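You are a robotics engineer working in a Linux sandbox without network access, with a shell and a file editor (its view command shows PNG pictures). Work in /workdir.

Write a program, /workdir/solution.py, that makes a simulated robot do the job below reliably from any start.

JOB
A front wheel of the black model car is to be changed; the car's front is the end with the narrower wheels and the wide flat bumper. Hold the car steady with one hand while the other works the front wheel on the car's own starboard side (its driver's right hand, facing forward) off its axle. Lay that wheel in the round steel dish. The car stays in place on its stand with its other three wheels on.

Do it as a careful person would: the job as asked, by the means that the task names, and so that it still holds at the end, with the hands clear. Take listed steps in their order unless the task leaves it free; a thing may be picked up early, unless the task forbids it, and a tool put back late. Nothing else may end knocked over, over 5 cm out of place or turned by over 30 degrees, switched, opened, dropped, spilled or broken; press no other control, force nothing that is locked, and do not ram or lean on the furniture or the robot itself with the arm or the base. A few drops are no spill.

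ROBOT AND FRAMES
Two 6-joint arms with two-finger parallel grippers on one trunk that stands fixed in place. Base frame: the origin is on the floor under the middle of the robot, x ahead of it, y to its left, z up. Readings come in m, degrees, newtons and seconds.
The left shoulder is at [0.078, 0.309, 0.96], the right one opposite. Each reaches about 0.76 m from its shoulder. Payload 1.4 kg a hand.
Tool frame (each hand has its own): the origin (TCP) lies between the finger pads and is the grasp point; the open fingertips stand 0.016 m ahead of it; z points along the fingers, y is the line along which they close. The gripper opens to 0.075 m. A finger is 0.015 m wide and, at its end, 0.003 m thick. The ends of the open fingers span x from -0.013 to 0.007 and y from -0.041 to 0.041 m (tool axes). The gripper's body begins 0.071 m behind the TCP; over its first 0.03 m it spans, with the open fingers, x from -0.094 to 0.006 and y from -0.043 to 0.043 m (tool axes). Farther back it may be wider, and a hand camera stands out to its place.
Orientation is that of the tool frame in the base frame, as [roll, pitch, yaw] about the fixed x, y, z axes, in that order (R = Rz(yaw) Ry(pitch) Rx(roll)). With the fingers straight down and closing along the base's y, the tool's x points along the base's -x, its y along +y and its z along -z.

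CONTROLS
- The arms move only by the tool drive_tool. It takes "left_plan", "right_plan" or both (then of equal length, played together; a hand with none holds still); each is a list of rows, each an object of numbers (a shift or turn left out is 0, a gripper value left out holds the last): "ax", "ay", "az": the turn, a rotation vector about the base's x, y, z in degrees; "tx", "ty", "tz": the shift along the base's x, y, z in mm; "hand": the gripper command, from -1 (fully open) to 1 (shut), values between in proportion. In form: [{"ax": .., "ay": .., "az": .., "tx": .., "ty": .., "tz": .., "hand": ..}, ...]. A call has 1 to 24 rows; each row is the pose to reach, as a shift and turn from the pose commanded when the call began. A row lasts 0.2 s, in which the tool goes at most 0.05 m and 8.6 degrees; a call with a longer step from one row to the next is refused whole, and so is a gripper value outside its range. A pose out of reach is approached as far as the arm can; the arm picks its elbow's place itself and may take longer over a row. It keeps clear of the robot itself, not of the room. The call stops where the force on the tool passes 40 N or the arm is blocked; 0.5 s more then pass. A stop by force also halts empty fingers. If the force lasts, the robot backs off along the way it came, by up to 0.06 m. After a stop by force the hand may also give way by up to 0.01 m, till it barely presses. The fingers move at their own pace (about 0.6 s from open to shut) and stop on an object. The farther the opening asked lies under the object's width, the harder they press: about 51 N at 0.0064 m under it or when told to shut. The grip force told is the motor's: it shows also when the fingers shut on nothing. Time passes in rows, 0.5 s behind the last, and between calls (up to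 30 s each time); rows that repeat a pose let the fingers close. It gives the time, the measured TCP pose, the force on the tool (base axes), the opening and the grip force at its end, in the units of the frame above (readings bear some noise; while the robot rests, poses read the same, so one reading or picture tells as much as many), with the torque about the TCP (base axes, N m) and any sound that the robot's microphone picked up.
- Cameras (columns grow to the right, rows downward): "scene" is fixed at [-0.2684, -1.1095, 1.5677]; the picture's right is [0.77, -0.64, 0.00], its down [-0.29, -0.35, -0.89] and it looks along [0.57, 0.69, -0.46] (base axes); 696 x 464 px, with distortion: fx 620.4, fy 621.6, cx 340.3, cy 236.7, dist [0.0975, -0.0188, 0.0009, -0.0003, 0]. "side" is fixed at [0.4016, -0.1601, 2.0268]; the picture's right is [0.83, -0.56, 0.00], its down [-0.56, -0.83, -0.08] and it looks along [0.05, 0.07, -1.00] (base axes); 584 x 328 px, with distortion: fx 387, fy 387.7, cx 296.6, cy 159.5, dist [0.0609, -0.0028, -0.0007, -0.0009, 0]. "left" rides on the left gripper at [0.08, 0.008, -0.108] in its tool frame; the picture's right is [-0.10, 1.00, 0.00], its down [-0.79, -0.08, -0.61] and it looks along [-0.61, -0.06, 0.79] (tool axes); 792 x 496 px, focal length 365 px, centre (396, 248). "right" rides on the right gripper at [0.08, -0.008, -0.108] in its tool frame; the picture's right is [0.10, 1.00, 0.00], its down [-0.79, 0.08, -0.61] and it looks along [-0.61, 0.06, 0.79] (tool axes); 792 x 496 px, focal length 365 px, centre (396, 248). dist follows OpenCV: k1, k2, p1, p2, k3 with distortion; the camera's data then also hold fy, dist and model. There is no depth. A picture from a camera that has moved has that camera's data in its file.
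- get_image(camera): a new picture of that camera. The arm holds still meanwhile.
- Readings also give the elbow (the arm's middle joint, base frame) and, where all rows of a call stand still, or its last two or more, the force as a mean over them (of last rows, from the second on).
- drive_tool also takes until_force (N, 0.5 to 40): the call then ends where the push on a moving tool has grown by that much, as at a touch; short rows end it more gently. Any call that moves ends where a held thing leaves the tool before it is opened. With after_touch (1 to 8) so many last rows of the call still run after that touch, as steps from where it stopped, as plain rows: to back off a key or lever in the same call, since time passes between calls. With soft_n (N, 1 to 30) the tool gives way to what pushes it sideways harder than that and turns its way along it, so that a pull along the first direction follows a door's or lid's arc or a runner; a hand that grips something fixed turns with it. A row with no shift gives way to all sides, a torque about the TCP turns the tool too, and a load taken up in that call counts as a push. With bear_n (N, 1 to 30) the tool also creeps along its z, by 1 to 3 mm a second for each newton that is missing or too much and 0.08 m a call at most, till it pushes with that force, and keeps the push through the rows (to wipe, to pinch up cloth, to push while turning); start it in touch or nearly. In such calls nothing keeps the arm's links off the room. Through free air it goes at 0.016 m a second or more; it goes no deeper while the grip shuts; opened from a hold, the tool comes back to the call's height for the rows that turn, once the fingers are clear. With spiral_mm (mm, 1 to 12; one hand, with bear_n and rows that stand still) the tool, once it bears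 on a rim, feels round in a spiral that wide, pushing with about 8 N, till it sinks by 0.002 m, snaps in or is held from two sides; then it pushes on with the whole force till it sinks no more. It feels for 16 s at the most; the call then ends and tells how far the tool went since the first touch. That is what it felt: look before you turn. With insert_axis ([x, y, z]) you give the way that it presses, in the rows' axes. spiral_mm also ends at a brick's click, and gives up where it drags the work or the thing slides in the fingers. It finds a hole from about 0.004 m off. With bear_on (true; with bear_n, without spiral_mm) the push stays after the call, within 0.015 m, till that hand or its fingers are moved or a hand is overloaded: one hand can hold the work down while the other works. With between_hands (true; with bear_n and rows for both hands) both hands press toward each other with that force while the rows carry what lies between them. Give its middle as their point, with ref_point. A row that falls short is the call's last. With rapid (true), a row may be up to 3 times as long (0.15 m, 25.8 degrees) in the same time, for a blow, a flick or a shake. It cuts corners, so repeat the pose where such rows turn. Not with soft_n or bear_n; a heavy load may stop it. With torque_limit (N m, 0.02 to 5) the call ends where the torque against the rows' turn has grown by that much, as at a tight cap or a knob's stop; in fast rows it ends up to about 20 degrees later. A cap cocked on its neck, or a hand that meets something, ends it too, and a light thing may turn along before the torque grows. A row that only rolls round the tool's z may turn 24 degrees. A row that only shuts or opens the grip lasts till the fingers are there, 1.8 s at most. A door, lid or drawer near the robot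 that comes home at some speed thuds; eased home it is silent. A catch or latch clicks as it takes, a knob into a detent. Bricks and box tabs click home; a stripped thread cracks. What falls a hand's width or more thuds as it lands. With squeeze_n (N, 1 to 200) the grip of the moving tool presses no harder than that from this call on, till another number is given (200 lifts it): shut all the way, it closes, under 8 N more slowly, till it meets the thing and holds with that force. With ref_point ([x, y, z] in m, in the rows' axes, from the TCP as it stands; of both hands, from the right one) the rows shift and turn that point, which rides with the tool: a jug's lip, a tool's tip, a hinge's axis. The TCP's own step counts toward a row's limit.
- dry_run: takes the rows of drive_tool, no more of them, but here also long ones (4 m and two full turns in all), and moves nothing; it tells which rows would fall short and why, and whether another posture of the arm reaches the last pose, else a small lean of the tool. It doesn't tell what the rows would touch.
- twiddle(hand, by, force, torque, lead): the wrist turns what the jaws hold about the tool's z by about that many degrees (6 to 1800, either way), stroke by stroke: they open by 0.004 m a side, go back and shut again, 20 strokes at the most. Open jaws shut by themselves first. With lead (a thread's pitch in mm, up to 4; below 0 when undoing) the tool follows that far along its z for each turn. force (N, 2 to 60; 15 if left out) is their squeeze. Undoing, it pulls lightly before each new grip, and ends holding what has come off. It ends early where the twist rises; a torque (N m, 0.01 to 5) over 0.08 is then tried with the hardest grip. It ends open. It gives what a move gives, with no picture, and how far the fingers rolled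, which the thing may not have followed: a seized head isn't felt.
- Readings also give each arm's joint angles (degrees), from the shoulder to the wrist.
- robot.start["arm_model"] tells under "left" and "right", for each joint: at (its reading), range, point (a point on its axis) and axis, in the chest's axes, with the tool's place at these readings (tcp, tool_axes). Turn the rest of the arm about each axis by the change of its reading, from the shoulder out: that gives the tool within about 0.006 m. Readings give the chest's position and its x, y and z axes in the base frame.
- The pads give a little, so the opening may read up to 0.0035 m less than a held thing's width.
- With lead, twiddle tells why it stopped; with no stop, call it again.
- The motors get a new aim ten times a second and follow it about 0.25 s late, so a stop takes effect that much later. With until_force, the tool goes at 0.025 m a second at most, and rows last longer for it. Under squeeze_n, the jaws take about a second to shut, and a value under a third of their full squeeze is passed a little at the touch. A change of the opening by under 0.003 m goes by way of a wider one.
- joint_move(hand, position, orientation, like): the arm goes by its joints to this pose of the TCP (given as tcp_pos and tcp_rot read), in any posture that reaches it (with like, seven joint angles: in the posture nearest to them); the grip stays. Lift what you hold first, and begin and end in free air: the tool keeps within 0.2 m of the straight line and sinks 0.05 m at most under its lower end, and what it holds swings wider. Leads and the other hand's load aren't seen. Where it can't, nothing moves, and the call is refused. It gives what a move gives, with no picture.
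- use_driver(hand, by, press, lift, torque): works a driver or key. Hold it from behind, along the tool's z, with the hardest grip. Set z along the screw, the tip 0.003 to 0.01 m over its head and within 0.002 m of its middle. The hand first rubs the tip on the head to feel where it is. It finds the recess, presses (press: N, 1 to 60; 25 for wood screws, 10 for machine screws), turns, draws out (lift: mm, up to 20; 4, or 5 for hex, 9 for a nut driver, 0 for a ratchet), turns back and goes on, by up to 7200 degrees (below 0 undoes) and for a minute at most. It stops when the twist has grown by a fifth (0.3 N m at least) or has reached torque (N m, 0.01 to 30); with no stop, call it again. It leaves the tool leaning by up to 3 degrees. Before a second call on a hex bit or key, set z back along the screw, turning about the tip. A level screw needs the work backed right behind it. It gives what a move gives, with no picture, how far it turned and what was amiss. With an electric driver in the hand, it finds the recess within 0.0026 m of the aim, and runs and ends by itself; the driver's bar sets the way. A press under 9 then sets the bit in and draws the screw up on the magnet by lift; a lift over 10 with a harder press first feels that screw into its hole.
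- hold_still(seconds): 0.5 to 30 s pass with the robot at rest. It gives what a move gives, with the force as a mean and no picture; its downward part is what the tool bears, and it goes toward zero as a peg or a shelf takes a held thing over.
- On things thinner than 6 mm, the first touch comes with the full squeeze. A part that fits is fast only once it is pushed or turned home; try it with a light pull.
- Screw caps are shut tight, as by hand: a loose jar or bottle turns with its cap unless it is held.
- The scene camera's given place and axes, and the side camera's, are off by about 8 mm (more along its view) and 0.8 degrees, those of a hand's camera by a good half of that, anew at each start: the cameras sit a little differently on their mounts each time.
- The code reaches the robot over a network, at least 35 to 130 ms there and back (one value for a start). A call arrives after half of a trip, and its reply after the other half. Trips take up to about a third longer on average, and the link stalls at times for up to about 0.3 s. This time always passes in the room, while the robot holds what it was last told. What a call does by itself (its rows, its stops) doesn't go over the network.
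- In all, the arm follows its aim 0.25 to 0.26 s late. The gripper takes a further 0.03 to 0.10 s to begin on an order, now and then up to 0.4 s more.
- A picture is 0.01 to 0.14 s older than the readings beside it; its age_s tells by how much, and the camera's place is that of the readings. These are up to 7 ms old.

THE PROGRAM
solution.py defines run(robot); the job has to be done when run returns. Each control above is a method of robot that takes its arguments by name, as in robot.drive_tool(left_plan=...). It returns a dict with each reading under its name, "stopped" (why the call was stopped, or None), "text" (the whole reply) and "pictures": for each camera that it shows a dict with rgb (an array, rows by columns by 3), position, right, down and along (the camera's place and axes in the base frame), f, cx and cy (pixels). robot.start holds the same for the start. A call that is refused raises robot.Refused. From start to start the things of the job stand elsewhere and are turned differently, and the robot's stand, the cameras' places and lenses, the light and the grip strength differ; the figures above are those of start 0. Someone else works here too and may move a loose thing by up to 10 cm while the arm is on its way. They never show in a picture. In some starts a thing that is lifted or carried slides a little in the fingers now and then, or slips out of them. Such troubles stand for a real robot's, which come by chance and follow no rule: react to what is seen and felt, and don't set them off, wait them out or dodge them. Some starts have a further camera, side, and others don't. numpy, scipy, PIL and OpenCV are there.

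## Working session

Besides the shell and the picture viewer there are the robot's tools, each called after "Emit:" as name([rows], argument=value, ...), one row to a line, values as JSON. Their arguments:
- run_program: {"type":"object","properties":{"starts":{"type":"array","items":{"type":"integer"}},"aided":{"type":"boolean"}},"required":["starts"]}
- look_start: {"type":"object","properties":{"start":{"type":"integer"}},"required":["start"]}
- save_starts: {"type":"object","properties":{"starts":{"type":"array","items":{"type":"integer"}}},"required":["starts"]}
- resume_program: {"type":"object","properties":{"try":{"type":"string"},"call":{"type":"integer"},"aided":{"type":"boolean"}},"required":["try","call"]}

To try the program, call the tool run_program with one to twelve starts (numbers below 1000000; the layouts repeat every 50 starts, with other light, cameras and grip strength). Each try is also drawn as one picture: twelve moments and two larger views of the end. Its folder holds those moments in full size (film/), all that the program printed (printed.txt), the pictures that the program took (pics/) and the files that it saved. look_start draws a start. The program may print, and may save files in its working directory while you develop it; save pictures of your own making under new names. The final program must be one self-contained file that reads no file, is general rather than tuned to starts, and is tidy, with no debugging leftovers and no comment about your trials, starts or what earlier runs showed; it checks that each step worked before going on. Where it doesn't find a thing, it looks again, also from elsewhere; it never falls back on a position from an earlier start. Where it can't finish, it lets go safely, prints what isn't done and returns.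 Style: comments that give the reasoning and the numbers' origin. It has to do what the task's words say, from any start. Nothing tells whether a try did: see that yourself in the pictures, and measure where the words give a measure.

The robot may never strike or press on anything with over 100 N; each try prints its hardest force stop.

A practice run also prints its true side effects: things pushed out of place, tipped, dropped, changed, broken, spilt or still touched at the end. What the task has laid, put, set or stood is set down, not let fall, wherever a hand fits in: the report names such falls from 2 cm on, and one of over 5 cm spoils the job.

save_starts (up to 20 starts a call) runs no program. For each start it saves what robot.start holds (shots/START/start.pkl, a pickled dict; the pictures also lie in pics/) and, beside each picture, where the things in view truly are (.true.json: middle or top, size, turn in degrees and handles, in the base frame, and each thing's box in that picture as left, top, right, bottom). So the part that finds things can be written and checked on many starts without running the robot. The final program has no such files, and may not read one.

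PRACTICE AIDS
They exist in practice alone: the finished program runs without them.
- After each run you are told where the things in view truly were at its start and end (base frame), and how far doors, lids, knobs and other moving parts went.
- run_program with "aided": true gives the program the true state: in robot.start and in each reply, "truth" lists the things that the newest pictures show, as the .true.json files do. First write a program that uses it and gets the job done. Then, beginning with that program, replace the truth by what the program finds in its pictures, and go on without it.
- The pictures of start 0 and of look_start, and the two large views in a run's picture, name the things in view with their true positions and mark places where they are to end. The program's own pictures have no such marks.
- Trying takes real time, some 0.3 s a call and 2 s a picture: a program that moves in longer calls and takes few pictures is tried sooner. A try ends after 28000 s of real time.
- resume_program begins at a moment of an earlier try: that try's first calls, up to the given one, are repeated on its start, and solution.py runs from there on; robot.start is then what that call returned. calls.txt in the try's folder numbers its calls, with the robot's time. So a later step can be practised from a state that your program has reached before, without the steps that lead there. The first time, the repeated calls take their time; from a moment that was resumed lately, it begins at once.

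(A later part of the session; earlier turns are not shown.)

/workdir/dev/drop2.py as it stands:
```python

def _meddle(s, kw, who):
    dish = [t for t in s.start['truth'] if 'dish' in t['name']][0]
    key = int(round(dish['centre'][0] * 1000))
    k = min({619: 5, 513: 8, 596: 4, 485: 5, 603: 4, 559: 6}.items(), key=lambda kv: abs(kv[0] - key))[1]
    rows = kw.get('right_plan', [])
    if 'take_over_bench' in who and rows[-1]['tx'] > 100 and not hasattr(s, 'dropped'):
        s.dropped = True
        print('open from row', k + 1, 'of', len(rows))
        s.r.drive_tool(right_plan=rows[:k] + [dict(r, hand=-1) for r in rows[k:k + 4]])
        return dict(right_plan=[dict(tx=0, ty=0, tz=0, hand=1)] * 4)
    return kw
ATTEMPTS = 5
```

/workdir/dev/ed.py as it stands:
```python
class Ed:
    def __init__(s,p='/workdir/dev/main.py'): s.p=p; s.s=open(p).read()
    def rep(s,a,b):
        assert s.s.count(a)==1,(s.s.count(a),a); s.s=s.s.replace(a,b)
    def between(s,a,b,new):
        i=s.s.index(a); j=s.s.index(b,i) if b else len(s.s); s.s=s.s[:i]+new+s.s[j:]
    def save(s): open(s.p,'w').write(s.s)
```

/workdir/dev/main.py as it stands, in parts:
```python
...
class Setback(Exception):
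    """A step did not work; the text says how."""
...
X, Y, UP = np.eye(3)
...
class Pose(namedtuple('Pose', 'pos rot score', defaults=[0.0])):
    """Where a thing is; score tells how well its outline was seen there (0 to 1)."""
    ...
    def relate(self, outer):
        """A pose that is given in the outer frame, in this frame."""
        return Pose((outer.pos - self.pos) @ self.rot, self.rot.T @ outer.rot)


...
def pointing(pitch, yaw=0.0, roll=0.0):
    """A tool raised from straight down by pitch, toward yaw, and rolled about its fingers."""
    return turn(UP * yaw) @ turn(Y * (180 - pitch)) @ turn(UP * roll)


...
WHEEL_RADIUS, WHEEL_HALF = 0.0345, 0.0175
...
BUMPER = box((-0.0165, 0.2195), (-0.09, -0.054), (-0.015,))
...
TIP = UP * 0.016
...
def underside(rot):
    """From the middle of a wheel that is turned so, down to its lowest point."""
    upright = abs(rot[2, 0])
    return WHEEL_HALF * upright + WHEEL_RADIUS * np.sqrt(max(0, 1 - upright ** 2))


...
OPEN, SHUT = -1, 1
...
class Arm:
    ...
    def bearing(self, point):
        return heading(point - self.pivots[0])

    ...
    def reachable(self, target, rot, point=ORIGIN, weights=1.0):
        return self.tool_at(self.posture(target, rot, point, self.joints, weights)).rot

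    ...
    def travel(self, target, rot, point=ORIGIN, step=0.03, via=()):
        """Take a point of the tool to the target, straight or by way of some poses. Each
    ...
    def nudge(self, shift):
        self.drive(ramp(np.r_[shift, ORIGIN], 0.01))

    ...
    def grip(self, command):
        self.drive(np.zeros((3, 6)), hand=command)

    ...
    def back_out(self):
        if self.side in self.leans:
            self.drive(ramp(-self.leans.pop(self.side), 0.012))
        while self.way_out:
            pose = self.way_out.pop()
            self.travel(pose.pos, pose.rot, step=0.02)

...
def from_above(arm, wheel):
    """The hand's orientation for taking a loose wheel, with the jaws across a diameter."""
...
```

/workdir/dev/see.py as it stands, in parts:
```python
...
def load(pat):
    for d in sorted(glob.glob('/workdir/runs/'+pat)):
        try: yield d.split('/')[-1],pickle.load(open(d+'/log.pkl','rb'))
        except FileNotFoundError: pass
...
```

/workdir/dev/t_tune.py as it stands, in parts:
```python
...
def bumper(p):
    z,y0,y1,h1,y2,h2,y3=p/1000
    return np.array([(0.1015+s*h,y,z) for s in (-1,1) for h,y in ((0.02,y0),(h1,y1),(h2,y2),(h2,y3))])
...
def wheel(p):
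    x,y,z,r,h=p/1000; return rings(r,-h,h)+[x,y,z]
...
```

Emit:
run_program(starts=[440,449,402,403,444,401], aided=true)

```text
start 440: the program ran to its end; ended at 138 s after 107 calls; force stops 0; side effects: none; picture: runs/062_start440/film.png
truly, at the start (base frame, m): model car middle [0.534, 0.069, 0.936], turned -90.0 degrees; steel parts dish middle [0.485, -0.407, 0.871], turned -101.0 degrees; pliers middle [0.446, -0.177, 0.857], turned -153.0 degrees; front wheel middle [0.428, -0.047, 0.896], turned -86.0 degrees; body clip middle [0.481, -0.096, 0.914], turned -65.0 degrees; pliers handle middle [0.439, -0.208, 0.858], turned to 0.0 degrees (shut 0.0, open 32.0); right body post middle [0.485, -0.095, 0.909], turned to -0.0 degrees (shut -90.0, open 90.0); red battery lead middle [0.444, 0.029, 0.908]; black battery lead middle [0.45, 0.029, 0.909]; right front battery strap middle [0.449, 0.04, 0.895], turned -90.0 degrees; right battery plug middle [0.444, 0.06, 0.907], turned 3.0 degrees; rear wheel middle [0.412, 0.244, 0.901], turned -86.0 degrees; car power switch middle [0.49, 0.037, 0.915], slid to 0.0 (shut 0.0, open 0.004); body clip middle [0.574, -0.087, 0.914], turned -144.0 degrees; pack A connector middle [0.443, 0.084, 0.907], turned to -0.0 degrees (shut 0.0, open 40.0); left body post middle [0.576, -0.091, 0.909], turned to -0.0 degrees (shut -90.0, open 90.0)
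truly, at the end (base frame, m): model car middle [0.535, 0.069, 0.936], turned -90.0 degrees; right front axle middle [0.423, -0.048, 0.896], turned to -0.9 degrees (shut 0.0, open 360.0); steel parts dish middle [0.485, -0.407, 0.871], turned -101.0 degrees; rear wheel middle [0.412, 0.243, 0.901], turned -86.0 degrees; right rear battery strap middle [0.443, 0.132, 0.896], turned -90.0 degrees; pack A connector middle [0.443, 0.083, 0.907], turned to -0.0 degrees (shut 0.0, open 40.0); pinion gear middle [0.474, 0.167, 0.91], turned to -5.2 degrees (shut 0.0, open 360.0); spur gear middle [0.468, 0.2, 0.906], turned to 1.8 degrees (shut 0.0, open 360.0); right battery plug middle [0.445, 0.059, 0.907], turned 4.0 degrees; battery pack middle [0.438, 0.097, 0.9], turned -86.0 degrees; red battery lead middle [0.445, 0.028, 0.908]; right front battery strap middle [0.449, 0.039, 0.895], turned -90.0 degrees; black battery lead middle [0.451, 0.028, 0.909]; front wheel middle [0.499, -0.409, 0.899], turned 76.0 degrees; car power switch middle [0.49, 0.036, 0.915], slid to 0.0 (shut 0.0, open 0.004); right steering knuckle middle [0.435, -0.048, 0.896], turned to -0.8 degrees (shut -14.0, open 14.0)
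truly, parts that move: pliers handle turns from 0 (shut) to 32 (open) degrees: 0 at the start, 0 to 0 on the way, 0 at the end; right body post turns from -90 (shut) to 90 (open) degrees: -0 at the start, -0 to -0 on the way, -0 at the end; car power switch slides from 0 (shut) to 4 (open) mm: 0 at the start, 0 to 0 on the way, 0 at the end; pack A connector turns from 0 (shut) to 40 (open) degrees: -0 at the start, -0 to -0 on the way, -0 at the end; left body post turns from -90 (shut) to 90 (open) degrees: -0 at the start, -0 to -0 on the way, 0 at the end; spur gear turns from 0 (shut) to 360 (open) degrees: 0 at the start, 0 to 1.8 on the way, 1.8 at the end; pinion gear turns from 0 (shut) to 360 (open) degrees: -0 at the start, -5.2 to -0 on the way, -5.2 at the end; cooling fan turns from 0 (shut) to 360 (open) degrees: 0 at the start, 0 to 0 on the way, 0 at the end
open from row 6 of 13
Setback: the wheel slipped out of the jaws.
The starboard front wheel is off the car and lies in the dish.

start 449: the program ran to its end; ended at 176 s after 125 calls; force stops 0; side effects: none; picture: runs/062_start449/film.png
truly, at the start (base frame, m): model car middle [0.584, 0.119, 0.936], turned -90.0 degrees; right front axle middle [0.472, 0.003, 0.896], turned to -0.0 degrees (shut 0.0, open 360.0); steel parts dish middle [0.619, -0.423, 0.871], turned -104.0 degrees; pack A connector middle [0.493, 0.134, 0.907], turned to -0.0 degrees (shut 0.0, open 40.0); right rear battery strap middle [0.493, 0.183, 0.896], turned -90.0 degrees; right battery plug middle [0.494, 0.11, 0.907], turned 4.0 degrees; battery pack middle [0.488, 0.148, 0.9], turned -86.0 degrees; red battery lead middle [0.494, 0.079, 0.908]; right front battery strap middle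 [0.499, 0.09, 0.895], turned -90.0 degrees; black battery lead middle [0.5, 0.079, 0.909]; rear wheel middle [0.462, 0.294, 0.901], turned -86.0 degrees; pinion gear middle [0.523, 0.218, 0.91], turned to -0.0 degrees (shut 0.0, open 360.0); front wheel middle [0.478, 0.003, 0.896], turned -86.0 degrees; spur gear middle [0.518, 0.251, 0.906], turned to 0.0 degrees (shut 0.0, open 360.0); right steering knuckle middle [0.484, 0.003, 0.896], turned to 0.0 degrees (shut -14.0, open 14.0); pliers middle [0.496, -0.127, 0.857], turned -153.0 degrees
truly, at the end (base frame, m): model car middle [0.585, 0.119, 0.936], turned -90.0 degrees; right front axle middle [0.472, 0.002, 0.896], turned to 2.7 degrees (shut 0.0, open 360.0); steel parts dish middle [0.619, -0.423, 0.871], turned -103.0 degrees; pack A connector middle [0.493, 0.134, 0.907], turned to -0.0 degrees (shut 0.0, open 40.0); right battery plug middle [0.495, 0.109, 0.907], turned 4.0 degrees; right rear battery strap middle [0.493, 0.182, 0.896], turned -90.0 degrees; red battery lead middle [0.495, 0.078, 0.907]; black battery lead middle [0.501, 0.078, 0.909]; battery pack middle [0.488, 0.147, 0.9], turned -86.0 degrees; right front battery strap middle [0.499, 0.089, 0.895], turned -90.0 degrees; rear wheel middle [0.462, 0.293, 0.901], turned -86.0 degrees; pinion gear middle [0.523, 0.217, 0.91], turned to 15.6 degrees (shut 0.0, open 360.0); spur gear middle [0.518, 0.25, 0.906], turned to -5.4 degrees (shut 0.0, open 360.0); car power switch middle [0.54, 0.086, 0.915], slid to -0.0 (shut 0.0, open 0.004); right steering knuckle middle [0.484, 0.002, 0.896], turned to -0.3 degrees (shut -14.0, open 14.0); cooling fan middle [0.572, 0.135, 0.916], turned to 0.0 degrees (shut 0.0, open 360.0)
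truly, parts that move: right front axle turns from 0 (shut) to 360 (open) degrees: -0 at the start, -0 to 2.8 on the way, 2.7 at the end; pack A connector turns from 0 (shut) to 40 (open) degrees: -0 at the start, -0 to -0 on the way, -0 at the end; pinion gear turns from 0 (shut) to 360 (open) degrees: -0 at the start, -0 to 15.6 on the way, 15.6 at the end; spur gear turns from 0 (shut) to 360 (open) degrees: 0 at the start, -5.4 to 0 on the way, -5.4 at the end; right steering knuckle turns from -14 (shut) to 14 (open) degrees: 0 at the start, -0.3 to 0 on the way, -0.3 at the end; pliers handle turns from 0 (shut) to 32 (open) degrees: 0 at the start, 0 to 0 on the way, -0 at the end; cooling fan turns from 0 (shut) to 360 (open) degrees: 0 at the start, 0 to 0 on the way, 0 at the end; right body post turns from -90 (shut) to 90 (open) degrees: -0 at the start, -0 to -0 on the way, 0 at the end
open from row 6 of 12
Setback: the wheel slipped out of the jaws.
!! 113.3 right withdraw/back_out/travel [] stopped in row 4 (right hand): the held thing left the tool; the commanded pose is now the measured one None
Setback: the right arm was stopped: stopped in row 4 (right hand): the held thing left the tool; the commanded pose is now the measured one.
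The starboard front wheel is off the car and lies in the dish.

start 402: the program ran to its end; ended at 156 s after 118 calls; force stops 0; side effects: none; picture: runs/062_start402/film.png
truly, at the start (base frame, m): model car middle [0.534, 0.019, 0.936], turned -90.0 degrees; right front axle middle [0.422, -0.097, 0.896], turned to -0.0 degrees (shut 0.0, open 360.0); steel parts dish middle [0.513, -0.467, 0.871], turned -146.0 degrees; front wheel middle [0.428, -0.097, 0.896], turned -86.0 degrees; rear wheel middle [0.412, 0.194, 0.901], turned -86.0 degrees; pliers middle [0.446, -0.227, 0.857], turned -153.0 degrees; right rear battery strap middle [0.443, 0.083, 0.896], turned -90.0 degrees; body clip middle [0.481, -0.146, 0.914], turned -65.0 degrees; pack A connector middle [0.443, 0.034, 0.907], turned to -0.0 degrees (shut 0.0, open 40.0); right body post middle [0.485, -0.145, 0.909], turned to -0.0 degrees (shut -90.0, open 90.0); right battery plug middle [0.444, 0.01, 0.907], turned 3.0 degrees; battery pack middle [0.438, 0.048, 0.9], turned -87.0 degrees; pliers handle middle [0.439, -0.258, 0.858], turned to 0.0 degrees (shut 0.0, open 32.0); pinion gear middle [0.473, 0.118, 0.91], turned to -0.0 degrees (shut 0.0, open 360.0); spur gear middle [0.468, 0.151, 0.906], turned to 0.0 degrees (shut 0.0, open 360.0); red battery lead middle [0.444, -0.021, 0.908]
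truly, at the end (base frame, m): model car middle [0.544, 0.019, 0.936], turned -83.0 degrees; right front axle middle [0.447, -0.111, 0.896], turned to -0.0 degrees (shut 0.0, open 360.0); steel parts dish middle [0.513, -0.467, 0.871], turned -146.0 degrees; rear wheel middle [0.401, 0.177, 0.901], turned -79.0 degrees; spur gear middle [0.461, 0.142, 0.906], turned to 0.1 degrees (shut 0.0, open 360.0); pinion gear middle [0.471, 0.109, 0.91], turned to -0.3 degrees (shut 0.0, open 360.0); right rear battery strap middle [0.445, 0.07, 0.896], turned -83.0 degrees; pack A connector middle [0.451, 0.022, 0.907], turned to -0.0 degrees (shut 0.0, open 40.0); battery pack middle [0.444, 0.036, 0.9], turned -79.0 degrees; right battery plug middle [0.456, -0.002, 0.907], turned 11.0 degrees; front wheel middle [0.51, -0.467, 0.881], turned 119.0 degrees; pliers handle middle [0.438, -0.258, 0.858], turned to -0.0 degrees (shut 0.0, open 32.0); right front battery strap middle [0.462, -0.021, 0.895], turned -83.0 degrees; red battery lead middle [0.459, -0.033, 0.908]; black battery lead middle [0.465, -0.032, 0.909]; pliers middle [0.446, -0.227, 0.857], turned -153.0 degrees
truly, parts that move: right front axle turns from 0 (shut) to 360 (open) degrees: -0 at the start, -0.2 to -0 on the way, -0 at the end; pack A connector turns from 0 (shut) to 40 (open) degrees: -0 at the start, -0 to -0 on the way, -0 at the end; right body post turns from -90 (shut) to 90 (open) degrees: -0 at the start, -0 to -0 on the way, -0 at the end; pliers handle turns from 0 (shut) to 32 (open) degrees: 0 at the start, 0 to 0 on the way, -0 at the end; pinion gear turns from 0 (shut) to 360 (open) degrees: -0 at the start, -0.9 to -0 on the way, -0.3 at the end; spur gear turns from 0 (shut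) to 360 (open) degrees: 0 at the start, 0 to 0.3 on the way, 0.1 at the end; cooling fan turns from 0 (shut) to 360 (open) degrees: 0 at the start, 0 to 0 on the way, 0 at the end; car power switch slides from 0 (shut) to 4 (open) mm: 0 at the start, 0 to 0 on the way, 0 at the end
open from row 9 of 13
Setback: the wheel slipped out of the jaws.
The starboard front wheel is off the car and lies in the dish.

start 403: the program ran to its end; ended at 355 s after 165 calls; force stops 0; side effects: wheel front right on the floor; picture: runs/062_start403/film.png
truly, at the start (base frame, m): model car middle [0.584, 0.069, 0.936], turned -90.0 degrees; right front axle middle [0.472, -0.047, 0.896], turned to -0.0 degrees (shut 0.0, open 360.0); steel parts dish middle [0.603, -0.398, 0.871], turned -8.0 degrees; front wheel middle [0.478, -0.047, 0.896], turned -86.0 degrees; right steering knuckle middle [0.484, -0.047, 0.896], turned to 0.0 degrees (shut -14.0, open 14.0); pliers middle [0.496, -0.177, 0.857], turned -153.0 degrees; body clip middle [0.531, -0.096, 0.914], turned -65.0 degrees; red battery lead middle [0.494, 0.029, 0.908]; pliers handle middle [0.489, -0.208, 0.858], turned to 0.0 degrees (shut 0.0, open 32.0); right body post middle [0.535, -0.095, 0.909], turned to -0.0 degrees (shut -90.0, open 90.0); black battery lead middle [0.5, 0.029, 0.909]; right front battery strap middle [0.499, 0.04, 0.895], turned -90.0 degrees; right battery plug middle [0.494, 0.06, 0.907], turned 3.0 degrees; rear wheel middle [0.462, 0.244, 0.901], turned -86.0 degrees; pack A connector middle [0.493, 0.084, 0.907], turned to -0.0 degrees (shut 0.0, open 40.0); battery pack middle [0.488, 0.098, 0.9], turned -87.0 degrees
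truly, at the end (base frame, m): model car middle [0.585, 0.069, 0.936], turned -90.0 degrees; right front axle middle [0.473, -0.049, 0.896], turned to 0.7 degrees (shut 0.0, open 360.0); steel parts dish middle [0.603, -0.398, 0.871], turned -8.0 degrees; right rear axle middle [0.458, 0.242, 0.901], turned to 0.7 degrees (shut 0.0, open 360.0); rear wheel middle [0.462, 0.243, 0.901], turned -86.0 degrees; right rear battery strap middle [0.493, 0.131, 0.896], turned -90.0 degrees; pack A connector middle [0.493, 0.083, 0.907], turned to -0.0 degrees (shut 0.0, open 40.0); pinion gear middle [0.524, 0.167, 0.91], turned to 4.1 degrees (shut 0.0, open 360.0); right battery plug middle [0.495, 0.059, 0.907], turned 4.0 degrees; spur gear middle [0.518, 0.2, 0.906], turned to -1.4 degrees (shut 0.0, open 360.0); battery pack middle [0.488, 0.097, 0.9], turned -86.0 degrees; red battery lead middle [0.495, 0.028, 0.908]; right front battery strap middle [0.499, 0.039, 0.895], turned -90.0 degrees; black battery lead middle [0.501, 0.028, 0.909]; car power switch middle [0.54, 0.036, 0.915], slid to 0.0 (shut 0.0, open 0.004); cooling fan middle [0.572, 0.085, 0.916], turned to -0.0 degrees (shut 0.0, open 360.0)
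truly, parts that move: right front axle turns from 0 (shut) to 360 (open) degrees: -0 at the start, -0 to 0.9 on the way, 0.7 at the end; right steering knuckle turns from -14 (shut) to 14 (open) degrees: 0 at the start, -0.2 to 0 on the way, -0.2 at the end; pliers handle turns from 0 (shut) to 32 (open) degrees: 0 at the start, 0 to 0 on the way, 0 at the end; right body post turns from -90 (shut) to 90 (open) degrees: -0 at the start, -0 to -0 on the way, -0 at the end; pack A connector turns from 0 (shut) to 40 (open) degrees: -0 at the start, -0 to -0 on the way, -0 at the end; spur gear turns from 0 (shut) to 360 (open) degrees: 0 at the start, -1.4 to 0 on the way, -1.4 at the end; pinion gear turns from 0 (shut) to 360 (open) degrees: -0 at the start, -0 to 4.1 on the way, 4.1 at the end; right rear axle turns from 0 (shut) to 360 (open) degrees: -0 at the start, -0 to 0.7 on the way, 0.7 at the end
open from row 5 of 12
Setback: the wheel slipped out of the jaws.
Setback: the wheel is not to be seen.
Setback: the wheel is not to be seen.
Setback: the wheel is not to be seen.
Setback: the wheel is not to be seen.
Not done: the wheel is off the car, but not in the dish.

start 444: the program ran to its end; ended at 344 s after 160 calls; force stops 0; side effects: none; picture: runs/062_start444/film.png
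truly, at the start (base frame, m): model car middle [0.634, 0.069, 0.936], turned -90.0 degrees; right front axle middle [0.522, -0.048, 0.896], turned to -0.0 degrees (shut 0.0, open 360.0); steel parts dish middle [0.596, -0.429, 0.871], turned -91.0 degrees; rear wheel middle [0.512, 0.244, 0.901], turned -86.0 degrees; right rear battery strap middle [0.543, 0.133, 0.896], turned -90.0 degrees; pack A connector middle [0.543, 0.084, 0.907], turned to -0.0 degrees (shut 0.0, open 40.0); front wheel middle [0.528, -0.047, 0.896], turned -86.0 degrees; right steering knuckle middle [0.534, -0.047, 0.896], turned to 0.0 degrees (shut -14.0, open 14.0); right battery plug middle [0.544, 0.06, 0.907], turned 3.0 degrees; battery pack middle [0.538, 0.098, 0.9], turned -87.0 degrees; pliers middle [0.546, -0.177, 0.857], turned -153.0 degrees; red battery lead middle [0.544, 0.029, 0.908]; right front battery strap middle [0.549, 0.04, 0.895], turned -90.0 degrees; pinion gear middle [0.573, 0.168, 0.91], turned to -0.0 degrees (shut 0.0, open 360.0); spur gear middle [0.568, 0.201, 0.906], turned to 0.0 degrees (shut 0.0, open 360.0); body clip middle [0.581, -0.096, 0.914], turned -65.0 degrees
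truly, at the end (base frame, m): model car middle [0.635, 0.069, 0.936], turned -90.0 degrees; right front axle middle [0.523, -0.048, 0.896], turned to 24.0 degrees (shut 0.0, open 360.0); steel parts dish middle [0.596, -0.429, 0.871], turned -91.0 degrees; right rear axle middle [0.509, 0.243, 0.901], turned to 24.0 degrees (shut 0.0, open 360.0); rear wheel middle [0.512, 0.243, 0.901], turned -86.0 degrees; right rear battery strap middle [0.543, 0.132, 0.896], turned -90.0 degrees; pack A connector middle [0.543, 0.084, 0.907], turned to -0.0 degrees (shut 0.0, open 40.0); pinion gear middle [0.574, 0.168, 0.91], turned to 138.4 degrees (shut 0.0, open 360.0); spur gear middle [0.568, 0.201, 0.906], turned to -47.9 degrees (shut 0.0, open 360.0); right battery plug middle [0.545, 0.059, 0.907], turned 4.0 degrees; battery pack middle [0.539, 0.098, 0.9], turned -86.0 degrees; red battery lead middle [0.545, 0.028, 0.908]; right front battery strap middle [0.549, 0.039, 0.895], turned -90.0 degrees; black battery lead middle [0.551, 0.028, 0.909]; cooling fan middle [0.623, 0.085, 0.916], turned to 0.0 degrees (shut 0.0, open 360.0); right steering knuckle middle [0.535, -0.047, 0.896], turned to -0.6 degrees (shut -14.0, open 14.0)
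truly, parts that move: right front axle turns from 0 (shut) to 360 (open) degrees: -0 at the start, -0 to 24 on the way, 24 at the end; pack A connector turns from 0 (shut) to 40 (open) degrees: -0 at the start, -0 to -0 on the way, -0 at the end; right steering knuckle turns from -14 (shut) to 14 (open) degrees: 0 at the start, -0.6 to 0 on the way, -0.6 at the end; pinion gear turns from 0 (shut) to 360 (open) degrees: -0 at the start, -0 to 138.4 on the way, 138.4 at the end; spur gear turns from 0 (shut) to 360 (open) degrees: 0 at the start, -47.9 to 0 on the way, -47.9 at the end; pliers handle turns from 0 (shut) to 32 (open) degrees: 0 at the start, 0 to 0 on the way, 0 at the end; right body post turns from -90 (shut) to 90 (open) degrees: -0 at the start, -0 to -0 on the way, 0 at the end; right rear axle turns from 0 (shut) to 360 (open) degrees: -0 at the start, -0 to 24 on the way, 24 at the end
open from row 5 of 10
!! 65.9 right take_over_bench/travel [] None thud
Setback: the wheel slipped out of the jaws.
Setback: the wheel is not to be seen.
Setback: the wheel is not to be seen.
Setback: the wheel is not to be seen.
Setback: the wheel is not to be seen.
Not done: the wheel is off the car, but not in the dish.

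start 401: the program ran to its end; ended at 319 s after 212 calls; force stops 0; side effects: none; picture: runs/062_start401/film.png
truly, at the start (base frame, m): model car middle [0.584, 0.119, 0.936], turned -90.0 degrees; right front axle middle [0.472, 0.003, 0.896], turned to -0.0 degrees (shut 0.0, open 360.0); steel parts dish middle [0.559, -0.386, 0.871], turned -175.0 degrees; front wheel middle [0.478, 0.003, 0.896], turned -86.0 degrees; right steering knuckle middle [0.484, 0.003, 0.896], turned to 0.0 degrees (shut -14.0, open 14.0); pliers middle [0.496, -0.127, 0.857], turned -153.0 degrees; body clip middle [0.531, -0.046, 0.914], turned -65.0 degrees; pliers handle middle [0.489, -0.158, 0.858], turned to 0.0 degrees (shut 0.0, open 32.0); right body post middle [0.535, -0.045, 0.909], turned to -0.0 degrees (shut -90.0, open 90.0); red battery lead middle [0.494, 0.079, 0.908]; black battery lead middle [0.5, 0.079, 0.909]; right front battery strap middle [0.499, 0.09, 0.895], turned -90.0 degrees; right battery plug middle [0.494, 0.11, 0.907], turned 3.0 degrees; rear wheel middle [0.462, 0.294, 0.901], turned -86.0 degrees; pack A connector middle [0.493, 0.134, 0.907], turned to -0.0 degrees (shut 0.0, open 40.0); battery pack middle [0.488, 0.148, 0.9], turned -87.0 degrees
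truly, at the end (base frame, m): model car middle [0.591, 0.124, 0.936], turned -85.0 degrees; right front axle middle [0.49, -0.002, 0.896], turned to 13.3 degrees (shut 0.0, open 360.0); steel parts dish middle [0.559, -0.386, 0.871], turned -175.0 degrees; pack A connector middle [0.498, 0.131, 0.907], turned to -0.0 degrees (shut 0.0, open 40.0); right rear battery strap middle [0.494, 0.179, 0.896], turned -85.0 degrees; right battery plug middle [0.502, 0.106, 0.907], turned 9.0 degrees; right rear axle middle [0.45, 0.286, 0.901], turned to 13.3 degrees (shut 0.0, open 360.0); red battery lead middle [0.505, 0.075, 0.908]; rear wheel middle [0.453, 0.287, 0.901], turned -81.0 degrees; battery pack middle [0.492, 0.144, 0.9], turned -81.0 degrees; black battery lead middle [0.511, 0.076, 0.909]; right front battery strap middle [0.508, 0.087, 0.895], turned -85.0 degrees; pinion gear middle [0.521, 0.217, 0.91], turned to 77.0 degrees (shut 0.0, open 360.0); spur gear middle [0.512, 0.249, 0.906], turned to -26.7 degrees (shut 0.0, open 360.0); right steering knuckle middle [0.501, -0.001, 0.896], turned to -1.1 degrees (shut -14.0, open 14.0); cooling fan middle [0.577, 0.139, 0.916], turned to 0.0 degrees (shut 0.0, open 360.0)
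truly, parts that move: right front axle turns from 0 (shut) to 360 (open) degrees: -0 at the start, -0 to 13.4 on the way, 13.3 at the end; right steering knuckle turns from -14 (shut) to 14 (open) degrees: 0 at the start, -1.1 to 0 on the way, -1.1 at the end; pliers handle turns from 0 (shut) to 32 (open) degrees: 0 at the start, 0 to 0 on the way, 0 at the end; right body post turns from -90 (shut) to 90 (open) degrees: -0 at the start, -0 to -0 on the way, 0 at the end; pack A connector turns from 0 (shut) to 40 (open) degrees: -0 at the start, -0 to -0 on the way, -0 at the end; pinion gear turns from 0 (shut) to 360 (open) degrees: -0 at the start, -0 to 77 on the way, 77 at the end; spur gear turns from 0 (shut) to 360 (open) degrees: 0 at the start, -26.7 to 0 on the way, -26.7 at the end; car power switch slides from 0 (shut) to 4 (open) mm: 0 at the start, 0 to 0 on the way, -0 at the end
open from row 7 of 12
Setback: the wheel slipped out of the jaws.
Setback: a finger pushes the wheel ahead of it.
Setback: a finger pushes the wheel ahead of it.
!! 231.5 right withdraw/back_out/travel [] stopped in row 4 (right hand): the held thing left the tool; the commanded pose is now the measured one None
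Setback: the right arm was stopped: stopped in row 4 (right hand): the held thing left the tool; the commanded pose is now the measured one.
Setback: the wheel is not to be seen.
Not done: the wheel is off the car, but not in the dish.
```

```bash
cd /workdir && python - <<'E'
import pickle
for s in (402,401,444):
    L=pickle.load(open(f'/workdir/runs/062_start{s}/log.pkl','rb'))
    last={}
    for i,e in enumerate(L):
        for x in e['truth'] or []:
            if x['name'] in('front wheel','model car') and not (x['name']=='front wheel' and x['centre'][2]==0.896 and x['centre'][0]>0.6):
                v=(x['centre'],x.get('turn',x.get('yaw')))
                if last.get(x['name'])!=v: print(s,i,e['state']['t'],e['tag'],x['name'],v)
                last[x['name']]=v
E
grep -n "press\|pull_wheel\|take_over\|withdraw" runs/062_start402/notes.txt | head -16 | cut -c1-220; grep " r pick_up\| r withdraw" runs/062_start402/notes.txt | head -12 | cut -c1-170
```

```text
402 0 5.4 calibrate model car ([0.534, 0.019, 0.936], -90.0)
402 0 5.4 calibrate front wheel ([0.428, -0.097, 0.896], -86.0)
402 10 49.2 grip_wheel/sight model car ([0.535, 0.019, 0.936], -90.0)
402 11 51.6 grip_wheel/sight front wheel ([0.429, -0.097, 0.896], -86.0)
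402 12 54.7 pull_wheel front wheel ([0.429, -0.098, 0.896], -87.0)
402 15 86.6 pick_up/look_past_car front wheel ([0.666, -0.216, 0.867], 146.0)
402 18 114.3 pick_up/grip_wheel/sight model car ([0.543, 0.018, 0.936], -84.0)
402 18 114.3 pick_up/grip_wheel/sight front wheel ([0.667, -0.213, 0.867], 147.0)
402 19 121.4 pick_up/grip_wheel/sight model car ([0.544, 0.019, 0.936], -83.0)
402 19 121.4 pick_up/grip_wheel/sight front wheel ([0.666, -0.218, 0.867], 148.0)
402 20 126.7 pick_up/grip_wheel/sight front wheel ([0.666, -0.219, 0.867], 149.0)
402 22 137.6 lay_in_dish/sight_dish/look_past_wheel front wheel ([0.46, -0.445, 0.961], 119.0)
402 23 140.5 lay_in_dish/look_past_wheel front wheel ([0.504, -0.462, 0.926], 119.0)
402 24 142.8 lay_in_dish/look_past_wheel front wheel ([0.516, -0.468, 0.906], 119.0)
402 25 151.2 lay_in_dish/set_down front wheel ([0.51, -0.467, 0.881], 119.0)
401 0 5.3 calibrate model car ([0.584, 0.119, 0.936], -90.0)
401 0 5.3 calibrate front wheel ([0.478, 0.003, 0.896], -86.0)
401 10 47.5 grip_wheel/sight model car ([0.585, 0.119, 0.936], -90.0)
401 11 52.7 grip_wheel/sight front wheel ([0.479, 0.003, 0.896], -87.0)
401 12 55.6 pull_wheel front wheel ([0.479, 0.002, 0.896], -87.0)
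401 15 87.2 pick_up/look_past_car front wheel ([0.576, -0.122, 0.875], -56.0)
401 19 115.5 pick_up/grip_wheel/sight front wheel ([0.578, -0.12, 0.875], -51.0)
401 23 135.8 pick_up/look_past_car front wheel ([0.578, -0.12, 0.875], -52.0)
401 26 159.9 pick_up/grip_wheel/sight front wheel ([0.578, -0.119, 0.874], -52.0)
401 27 165.2 pick_up/grip_wheel/sight front wheel ([0.583, -0.117, 0.874], -43.0)
401 28 169.2 pick_up/grip_wheel/sight model car ([0.586, 0.119, 0.936], -89.0)
401 28 169.2 pick_up/grip_wheel/sight front wheel ([0.585, -0.116, 0.874], -44.0)
401 29 174.3 pick_up/grip_wheel/sight model car ([0.589, 0.122, 0.936], -86.0)
401 29 174.3 pick_up/grip_wheel/sight front wheel ([0.599, -0.114, 0.874], -43.0)
401 32 190.9 pick_up/look_past_car front wheel ([0.599, -0.115, 0.874], -43.0)
401 35 212.8 pick_up/grip_wheel/sight front wheel ([0.601, -0.114, 0.874], -41.0)
401 36 219.2 pick_up/grip_wheel/sight model car ([0.592, 0.123, 0.936], -84.0)
401 36 219.2 pick_up/grip_wheel/sight front wheel ([0.617, -0.11, 0.867], -26.0)
401 39 236.8 wheel_in_dish/find_dish model car ([0.591, 0.124, 0.936], -85.0)
401 41 246.5 pick_up/look_past_car front wheel ([0.61, -0.114, 0.867], -20.0)
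444 0 5.4 calibrate model car ([0.634, 0.069, 0.936], -90.0)
444 0 5.4 calibrate front wheel ([0.528, -0.047, 0.896], -86.0)
444 10 49.8 grip_wheel/sight model car ([0.635, 0.069, 0.936], -90.0)
444 11 52.2 grip_wheel/sight front wheel ([0.528, -0.047, 0.896], -87.0)
444 12 53.4 grip_wheel/sight front wheel ([0.529, -0.047, 0.896], -87.0)
1:1.2 r withdraw/grip d[0, 0, 0] -> [0.2804, -0.1804, 1.0135] F[0.7, -0.2, 0.0] w0.0751 q[24, 4, 0, 93, 83, 90, 24] 
34:43.5 l touch_deck/press_deck/press d[-16, 11, -32] -> [0.4963, -0.0602, 0.9227] F[-3.0, 2.4, 5.9] w0.0000 q[42, 47, 0, 56, 44, 91, -36] 
46:54.7 l press_deck/press d[3, 16, -40] -> [0.4974, -0.0594, 0.9208] F[-9.0, 5.0, 13.2] w0.0000 q[42, 47, 0, 56, 44, 91, -36] 
47:55.6 r pull_wheel/nudge d[-5, 0, 0] -> [0.4258, -0.0947, 0.8946] F[4.9, 0.3, -0.6] w0.0690 q[36, 16, 0, 154, -67, 116, 40]  L[0.4974, -0.0595, 0.9208]
48:56.5 r pull_wheel/nudge d[-5, 0, 0] -> [0.4255, -0.0947, 0.8947] F[11.8, 2.4, -0.5] w0.0690 q[36, 16, 0, 154, -67, 117, 40]  L[0.4973, -0.0596, 0.9209]
49:57.3 r pull_wheel/nudge d[-5, 0, 0] -> [0.413, -0.0933, 0.8923] F[1.2, 1.0, 0.7] w0.0690 q[38, 16, 0, 156, -68, 118, 41] pop L[0.4976, -0.0597, 0.9207]
50:58.5 l press d[-17, -6, 17] -> [0.4961, -0.0604, 0.9216] F[0.6, -2.6, 13.1] w0.0000 q[42, 47, 0, 56, 44, 91, -36] 
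51:60.0 r take_over_bench/travel d[-34, -3, 5] -> [0.3797, -0.0968, 0.8962] F[3.2, 1.4, -3.2] w0.0705 q[42, 10, 0, 162, -68, 122, 42]  L[0.4962, -0.0605, 0.9216]
52:65.4 r take_over_bench/travel d[0, 0, 0] -> [0.5065, -0.2764, 0.9583] F[1.7, 0.5, 1.0] w0.0000 q[-3, 37, 0, 62, 69, 81, 32]  L[0.4965, -0.0606, 0.9216]
53:67.0 r withdraw/grip d[0, 0, 0] -> [0.5065, -0.2767, 0.9583] F[-0.5, 0.1, 0.0] w0.0748 q[-3, 37, 0, 62, 69, 81, 32] 
54:68.8 l withdraw/back_out d[30, -21, 55] -> [0.4981, -0.0609, 0.9241] F[3.8, -3.6, 4.7] w0.0000 q[42, 47, 0, 57, 43, 91, -36] 
55:70.3 l withdraw/back_out/travel d[-21, 8, 63] -> [0.4787, -0.0499, 0.9667] F[1.1, 0.7, -1.3] w0.0000 q[43, 45, 0, 48, 57, 91, -36] 
56:72.0 l withdraw/back_out/travel d[-31, 25, 84] -> [0.4473, -0.0261, 1.0533] F[-4.1, 2.9, -4.0] w0.0000 q[44, 37, 0, 42, 69, 91, -36] 
57:75.0 l withdraw/stand_by/travel d[-117, 186, 57] -> [0.3296, 0.1576, 1.1175] F[3.7, -3.2, 4.8] w0.0000 q[30, -1, 0, 74, 80, 99, 16] 
58:76.2 r withdraw/grip d[0, 0, 0] -> [0.5064, -0.2768, 0.958] F[0.4, 0.5, 0.3] w0.0748 q[-3, 37, 0, 62, 69, 81, 32] 
130:134.2 r withdraw/back_out/travel d[-9, 3, 72] -> [0.6523, -0.2128, 0.9277] F[-3.1, -0.4, -3.3] w0.0687 q[8, 56, 0, 40, 47, 90, -2] 
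1.2 r withdraw/grip d[0, 0, 0] -> [0.2804, -0.1804, 1.0135] F[0.7, -0.2, 0.0] w0.0751 q[24, 4, 0, 93, 83, 90, 24] 
67.0 r withdraw/grip d[0, 0, 0] -> [0.5065, -0.2767, 0.9583] F[-0.5, 0.1, 0.0] w0.0748 q[-3, 37, 0, 62, 69, 81, 32] 
76.2 r withdraw/grip d[0, 0, 0] -> [0.5064, -0.2768, 0.958] F[0.4, 0.5, 0.3] w0.0748 q[-3, 37, 0, 62, 69, 81, 32] 
86.6 r pick_up/travel d[242, 165, -160] -> [0.5672, -0.2351, 0.9521] F[-6.4, -1.2, -1.3] w0.0748 q[8, 26, 0, 86, 27, 90, -7] 
93.5 r pick_up/travel d[58, 15, -22] -> [0.6289, -0.2204, 0.9352] F[-9.8, -1.6, -2.4] w0.0748 q[8, 44, 0, 61, 36, 90, -3] 
101.2 r pick_up/grip_wheel/sight/settle/travel d[13, 3, -34] -> [0.6414, -0.2155, 0.8994] F[-15.4, -2.8, -2.2] w0.0748 q[8, 51, 0, 55, 36, 90, -2] 
102.2 r pick_up/grip_wheel/sight/settle/nudge d[1, -1, 1] -> [0.6428, -0.216, 0.9012] F[-14.6, -2.4, -2.4] w0.0748 q[8, 51, 0, 55, 37, 90, -2] 
103.9 r pick_up/grip_wheel/settle/travel d[-36, -9, 4] -> [0.6105, -0.2231, 0.9002] F[11.4, 2.2, 0.7] w0.0748 q[8, 41, 0, 72, 29, 90, -2] 
104.7 r pick_up/grip_wheel/settle/nudge d[-3, -1, 3] -> [0.6062, -0.2239, 0.8998] F[6.3, 1.0, -0.1] w0.0748 q[8, 40, 0, 73, 29, 90, -2] 
105.5 r pick_up/grip_wheel/settle/nudge d[0, -1, 4] -> [0.6042, -0.2256, 0.9002] F[1.2, 0.5, -2.2] w0.0748 q[8, 40, 0, 73, 29, 90, -2] 
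106.4 r pick_up/grip_wheel/settle/nudge d[1, 1, 3] -> [0.6022, -0.2256, 0.9016] F[4.0, 1.7, -2.0] w0.0748 q[8, 40, 0, 73, 31, 90, -2] 
107.2 r pick_up/grip_wheel/settle/nudge d[3, 1, 2] -> [0.6066, -0.2252, 0.91] F[-2.8, 0.7, -1.9] w0.0748 q[8, 40, 0, 71, 31, 90, -2] 
```

```bash
cd /workdir && cp dev/main.py dev/main_v49.py && python - <<'E'
import sys; sys.path.insert(0,'dev')
from ed import Ed
e=Ed()
e.rep('''def pick_up(arm, wheel, bench, seat):
''','''def drag_wheel(arm, wheel, shift):
    """Slide a loose wheel over the bench, with the shut fingertips pressed on its middle."""
    top = wheel.pos + UP * underside(wheel.rot)
    rot = arm.reachable(top + UP * 0.02, pointing(15, arm.bearing(top)), TIP)
    arm.way_out = [Pose(top + shift + UP * 0.06, rot)]
    arm.grip(SHUT)
    arm.travel(top + UP * 0.015, rot, TIP, 0.01)
    arm.travel(top - UP * 0.015, rot, TIP, 0.005)
    arm.nudge(shift)
    arm.back_out()
    arm.grip(OPEN)


def pick_up(arm, wheel, bench, seat):
''')
e.rep('''            return False
    rot = from_above(arm, wheel)
''','''            return False
    # A finger needs 15 mm between the tyre and the bumper.
    if seat.relate(wheel).pos[1] + WHEEL_RADIUS + 0.015 > BUMPER[:, 1].min():
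        drag_wheel(arm, wheel, seat.rot @ (-0.02, -0.06, 0))
        raise Setback('the wheel lay too near the bumper')
    rot = from_above(arm, wheel)
''')
e.save()
E
sed -i 's/{619: 5, 513: 8, 596: 4, 485: 5, 603: 4, 559: 6}/{619: 6, 513: 8, 596: 6, 485: 7, 603: 6, 559: 6}/' dev/drop2.py
cat dev/main.py dev/harness.py dev/drop2.py > solution.py
cat > dev/track.py <<'E'
import pickle,sys,glob
for d in sorted(glob.glob('/workdir/runs/'+sys.argv[1])):
    L=pickle.load(open(d+'/log.pkl','rb')); last={}
    for i,e in enumerate(L):
        for x in e['truth'] or []:
            if x['name'] in('front wheel','model car') and not (x['name']=='front wheel' and x['centre'][2]==0.896):
                v=(x['centre'],x.get('turn',x.get('yaw')))
                if last.get(x['name'])!=v and 'lay_in' not in e['tag']: print(d[-3:],i,e['state']['t'],e['tag'][-22:],x['name'],v)
                last[x['name']]=v
E
```

```text
(no output)
```

Emit:
run_program(starts=[401,402,449], aided=true)

```text
start 401: the program ran to its end; ended at 134 s after 100 calls; force stops 0; side effects: none; picture: runs/063_start401/film.png
truly, at the start (base frame, m): model car middle [0.584, 0.119, 0.936], turned -90.0 degrees; right front axle middle [0.472, 0.003, 0.896], turned to -0.0 degrees (shut 0.0, open 360.0); steel parts dish middle [0.559, -0.386, 0.871], turned -175.0 degrees; front wheel middle [0.478, 0.003, 0.896], turned -86.0 degrees; right steering knuckle middle [0.484, 0.003, 0.896], turned to 0.0 degrees (shut -14.0, open 14.0); pliers middle [0.496, -0.127, 0.857], turned -153.0 degrees; body clip middle [0.531, -0.046, 0.914], turned -65.0 degrees; pliers handle middle [0.489, -0.158, 0.858], turned to 0.0 degrees (shut 0.0, open 32.0); right body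 post middle [0.535, -0.045, 0.909], turned to -0.0 degrees (shut -90.0, open 90.0); red battery lead middle [0.494, 0.079, 0.908]; black battery lead middle [0.5, 0.079, 0.909]; right front battery strap middle [0.499, 0.09, 0.895], turned -90.0 degrees; right battery plug middle [0.494, 0.11, 0.907], turned 3.0 degrees; rear wheel middle [0.462, 0.294, 0.901], turned -86.0 degrees; pack A connector middle [0.493, 0.134, 0.907], turned to -0.0 degrees (shut 0.0, open 40.0); battery pack middle [0.488, 0.148, 0.9], turned -87.0 degrees
truly, at the end (base frame, m): model car middle [0.585, 0.119, 0.936], turned -90.0 degrees; right front axle middle [0.473, 0.001, 0.896], turned to 10.9 degrees (shut 0.0, open 360.0); steel parts dish middle [0.559, -0.386, 0.871], turned -175.0 degrees; pack A connector middle [0.493, 0.133, 0.907], turned to -0.0 degrees (shut 0.0, open 40.0); right battery plug middle [0.495, 0.108, 0.907], turned 4.0 degrees; right rear battery strap middle [0.493, 0.181, 0.896], turned -90.0 degrees; red battery lead middle [0.495, 0.078, 0.908]; black battery lead middle [0.501, 0.078, 0.909]; battery pack middle [0.488, 0.147, 0.9], turned -86.0 degrees; right front battery strap middle [0.499, 0.089, 0.895], turned -90.0 degrees; rear wheel middle [0.462, 0.293, 0.901], turned -86.0 degrees; pinion gear middle [0.524, 0.217, 0.91], turned to 63.1 degrees (shut 0.0, open 360.0); car power switch middle [0.54, 0.086, 0.915], slid to 0.0 (shut 0.0, open 0.004); spur gear middle [0.518, 0.25, 0.906], turned to -21.8 degrees (shut 0.0, open 360.0); right steering knuckle middle [0.485, 0.002, 0.896], turned to -0.7 degrees (shut -14.0, open 14.0); cooling fan middle [0.572, 0.135, 0.916], turned to -0.0 degrees (shut 0.0, open 360.0)
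truly, parts that move: right front axle turns from 0 (shut) to 360 (open) degrees: -0 at the start, -0 to 11.2 on the way, 10.9 at the end; right steering knuckle turns from -14 (shut) to 14 (open) degrees: 0 at the start, -0.7 to 0 on the way, -0.7 at the end; pliers handle turns from 0 (shut) to 32 (open) degrees: 0 at the start, 0 to 0 on the way, -0 at the end; right body post turns from -90 (shut) to 90 (open) degrees: -0 at the start, -0 to -0 on the way, -0 at the end; pack A connector turns from 0 (shut) to 40 (open) degrees: -0 at the start, -0 to -0 on the way, -0 at the end; pinion gear turns from 0 (shut) to 360 (open) degrees: -0 at the start, -0 to 63.1 on the way, 63.1 at the end; spur gear turns from 0 (shut) to 360 (open) degrees: 0 at the start, -21.8 to 0 on the way, -21.8 at the end; car power switch slides from 0 (shut) to 4 (open) mm: 0 at the start, 0 to 0 on the way, 0 at the end
open from row 7 of 11
Setback: the wheel slipped out of the jaws.
The starboard front wheel is off the car and lies in the dish.

start 402: the program ran to its end; ended at 140 s after 105 calls; force stops 0; side effects: none; picture: runs/063_start402/film.png
truly, at the start (base frame, m): model car middle [0.534, 0.019, 0.936], turned -90.0 degrees; right front axle middle [0.422, -0.097, 0.896], turned to -0.0 degrees (shut 0.0, open 360.0); steel parts dish middle [0.513, -0.467, 0.871], turned -146.0 degrees; front wheel middle [0.428, -0.097, 0.896], turned -86.0 degrees; rear wheel middle [0.412, 0.194, 0.901], turned -86.0 degrees; pliers middle [0.446, -0.227, 0.857], turned -153.0 degrees; right rear battery strap middle [0.443, 0.083, 0.896], turned -90.0 degrees; body clip middle [0.481, -0.146, 0.914], turned -65.0 degrees; pack A connector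 middle [0.443, 0.034, 0.907], turned to -0.0 degrees (shut 0.0, open 40.0); right body post middle [0.485, -0.145, 0.909], turned to -0.0 degrees (shut -90.0, open 90.0); right battery plug middle [0.444, 0.01, 0.907], turned 3.0 degrees; battery pack middle [0.438, 0.048, 0.9], turned -87.0 degrees; pliers handle middle [0.439, -0.258, 0.858], turned to 0.0 degrees (shut 0.0, open 32.0); pinion gear middle [0.473, 0.118, 0.91], turned to -0.0 degrees (shut 0.0, open 360.0); spur gear middle [0.468, 0.151, 0.906], turned to 0.0 degrees (shut 0.0, open 360.0); red battery lead middle [0.444, -0.021, 0.908]
truly, at the end (base frame, m): model car middle [0.535, 0.019, 0.936], turned -90.0 degrees; right front axle middle [0.424, -0.099, 0.896], turned to 7.4 degrees (shut 0.0, open 360.0); steel parts dish middle [0.513, -0.467, 0.871], turned -146.0 degrees; rear wheel middle [0.412, 0.193, 0.901], turned -86.0 degrees; spur gear middle [0.468, 0.15, 0.906], turned to -14.8 degrees (shut 0.0, open 360.0); pinion gear middle [0.474, 0.117, 0.91], turned to 42.6 degrees (shut 0.0, open 360.0); right rear battery strap middle [0.444, 0.081, 0.896], turned -90.0 degrees; pack A connector middle [0.444, 0.033, 0.907], turned to -0.0 degrees (shut 0.0, open 40.0); battery pack middle [0.439, 0.047, 0.9], turned -86.0 degrees; right battery plug middle [0.445, 0.008, 0.907], turned 4.0 degrees; front wheel middle [0.507, -0.468, 0.881], turned -59.0 degrees; red battery lead middle [0.446, -0.022, 0.908]; right front battery strap middle [0.45, -0.011, 0.895], turned -90.0 degrees; black battery lead middle [0.452, -0.022, 0.909]; car power switch middle [0.491, -0.014, 0.915], slid to 0.0 (shut 0.0, open 0.004); pliers handle middle [0.439, -0.258, 0.858], turned to 0.0 degrees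 (shut 0.0, open 32.0)
truly, parts that move: right front axle turns from 0 (shut) to 360 (open) degrees: -0 at the start, -0 to 7.5 on the way, 7.4 at the end; pack A connector turns from 0 (shut) to 40 (open) degrees: -0 at the start, -0 to -0 on the way, -0 at the end; right body post turns from -90 (shut) to 90 (open) degrees: -0 at the start, -0 to -0 on the way, -0 at the end; pliers handle turns from 0 (shut) to 32 (open) degrees: 0 at the start, 0 to 0 on the way, 0 at the end; pinion gear turns from 0 (shut) to 360 (open) degrees: -0 at the start, -0 to 42.6 on the way, 42.6 at the end; spur gear turns from 0 (shut) to 360 (open) degrees: 0 at the start, -14.8 to 0 on the way, -14.8 at the end; cooling fan turns from 0 (shut) to 360 (open) degrees: 0 at the start, 0 to 0 on the way, 0 at the end; right steering knuckle turns from -14 (shut) to 14 (open) degrees: 0 at the start, -0.6 to 0 on the way, -0.6 at the end
open from row 9 of 13
Setback: the wheel slipped out of the jaws.
The starboard front wheel is off the car and lies in the dish.

start 449: the program ran to its end; ended at 139 s after 101 calls; force stops 0; side effects: none; picture: runs/063_start449/film.png
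truly, at the start (base frame, m): model car middle [0.584, 0.119, 0.936], turned -90.0 degrees; right front axle middle [0.472, 0.003, 0.896], turned to -0.0 degrees (shut 0.0, open 360.0); steel parts dish middle [0.619, -0.423, 0.871], turned -104.0 degrees; pack A connector middle [0.493, 0.134, 0.907], turned to -0.0 degrees (shut 0.0, open 40.0); right rear battery strap middle [0.493, 0.183, 0.896], turned -90.0 degrees; right battery plug middle [0.494, 0.11, 0.907], turned 4.0 degrees; battery pack middle [0.488, 0.148, 0.9], turned -86.0 degrees; red battery lead middle [0.494, 0.079, 0.908]; right front battery strap middle [0.499, 0.09, 0.895], turned -90.0 degrees; black battery lead middle [0.5, 0.079, 0.909]; rear wheel middle [0.462, 0.294, 0.901], turned -86.0 degrees; pinion gear middle [0.523, 0.218, 0.91], turned to -0.0 degrees (shut 0.0, open 360.0); front wheel middle [0.478, 0.003, 0.896], turned -86.0 degrees; spur gear middle [0.518, 0.251, 0.906], turned to 0.0 degrees (shut 0.0, open 360.0); right steering knuckle middle [0.484, 0.003, 0.896], turned to 0.0 degrees (shut -14.0, open 14.0); pliers middle [0.496, -0.127, 0.857], turned -153.0 degrees
truly, at the end (base frame, m): model car middle [0.585, 0.119, 0.936], turned -90.0 degrees; right front axle middle [0.473, 0.002, 0.896], turned to 6.1 degrees (shut 0.0, open 360.0); steel parts dish middle [0.619, -0.423, 0.871], turned -104.0 degrees; pack A connector middle [0.493, 0.133, 0.907], turned to -0.0 degrees (shut 0.0, open 40.0); right battery plug middle [0.495, 0.109, 0.907], turned 4.0 degrees; right rear battery strap middle [0.493, 0.182, 0.896], turned -90.0 degrees; red battery lead middle [0.495, 0.078, 0.908]; black battery lead middle [0.501, 0.078, 0.909]; battery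 pack middle [0.488, 0.147, 0.9], turned -86.0 degrees; right front battery strap middle [0.499, 0.089, 0.895], turned -90.0 degrees; rear wheel middle [0.462, 0.293, 0.901], turned -86.0 degrees; pinion gear middle [0.524, 0.217, 0.91], turned to 35.0 degrees (shut 0.0, open 360.0); spur gear middle [0.518, 0.25, 0.906], turned to -12.1 degrees (shut 0.0, open 360.0); car power switch middle [0.54, 0.086, 0.915], slid to -0.0 (shut 0.0, open 0.004); right steering knuckle middle [0.484, 0.002, 0.896], turned to -0.6 degrees (shut -14.0, open 14.0); cooling fan middle [0.572, 0.135, 0.916], turned to 0.0 degrees (shut 0.0, open 360.0)
truly, parts that move: right front axle turns from 0 (shut) to 360 (open) degrees: -0 at the start, -0 to 6.5 on the way, 6.1 at the end; pack A connector turns from 0 (shut) to 40 (open) degrees: -0 at the start, -0 to -0 on the way, -0 at the end; pinion gear turns from 0 (shut) to 360 (open) degrees: -0 at the start, -0 to 35 on the way, 35 at the end; spur gear turns from 0 (shut) to 360 (open) degrees: 0 at the start, -12.1 to 0 on the way, -12.1 at the end; right steering knuckle turns from -14 (shut) to 14 (open) degrees: 0 at the start, -0.6 to 0 on the way, -0.6 at the end; pliers handle turns from 0 (shut) to 32 (open) degrees: 0 at the start, 0 to 0 on the way, 0 at the end; cooling fan turns from 0 (shut) to 360 (open) degrees: 0 at the start, 0 to 0 on the way, 0 at the end; right body post turns from -90 (shut) to 90 (open) degrees: -0 at the start, -0 to -0 on the way, 0 at the end
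open from row 7 of 12
Setback: the wheel slipped out of the jaws.
The starboard front wheel is off the car and lies in the dish.
```

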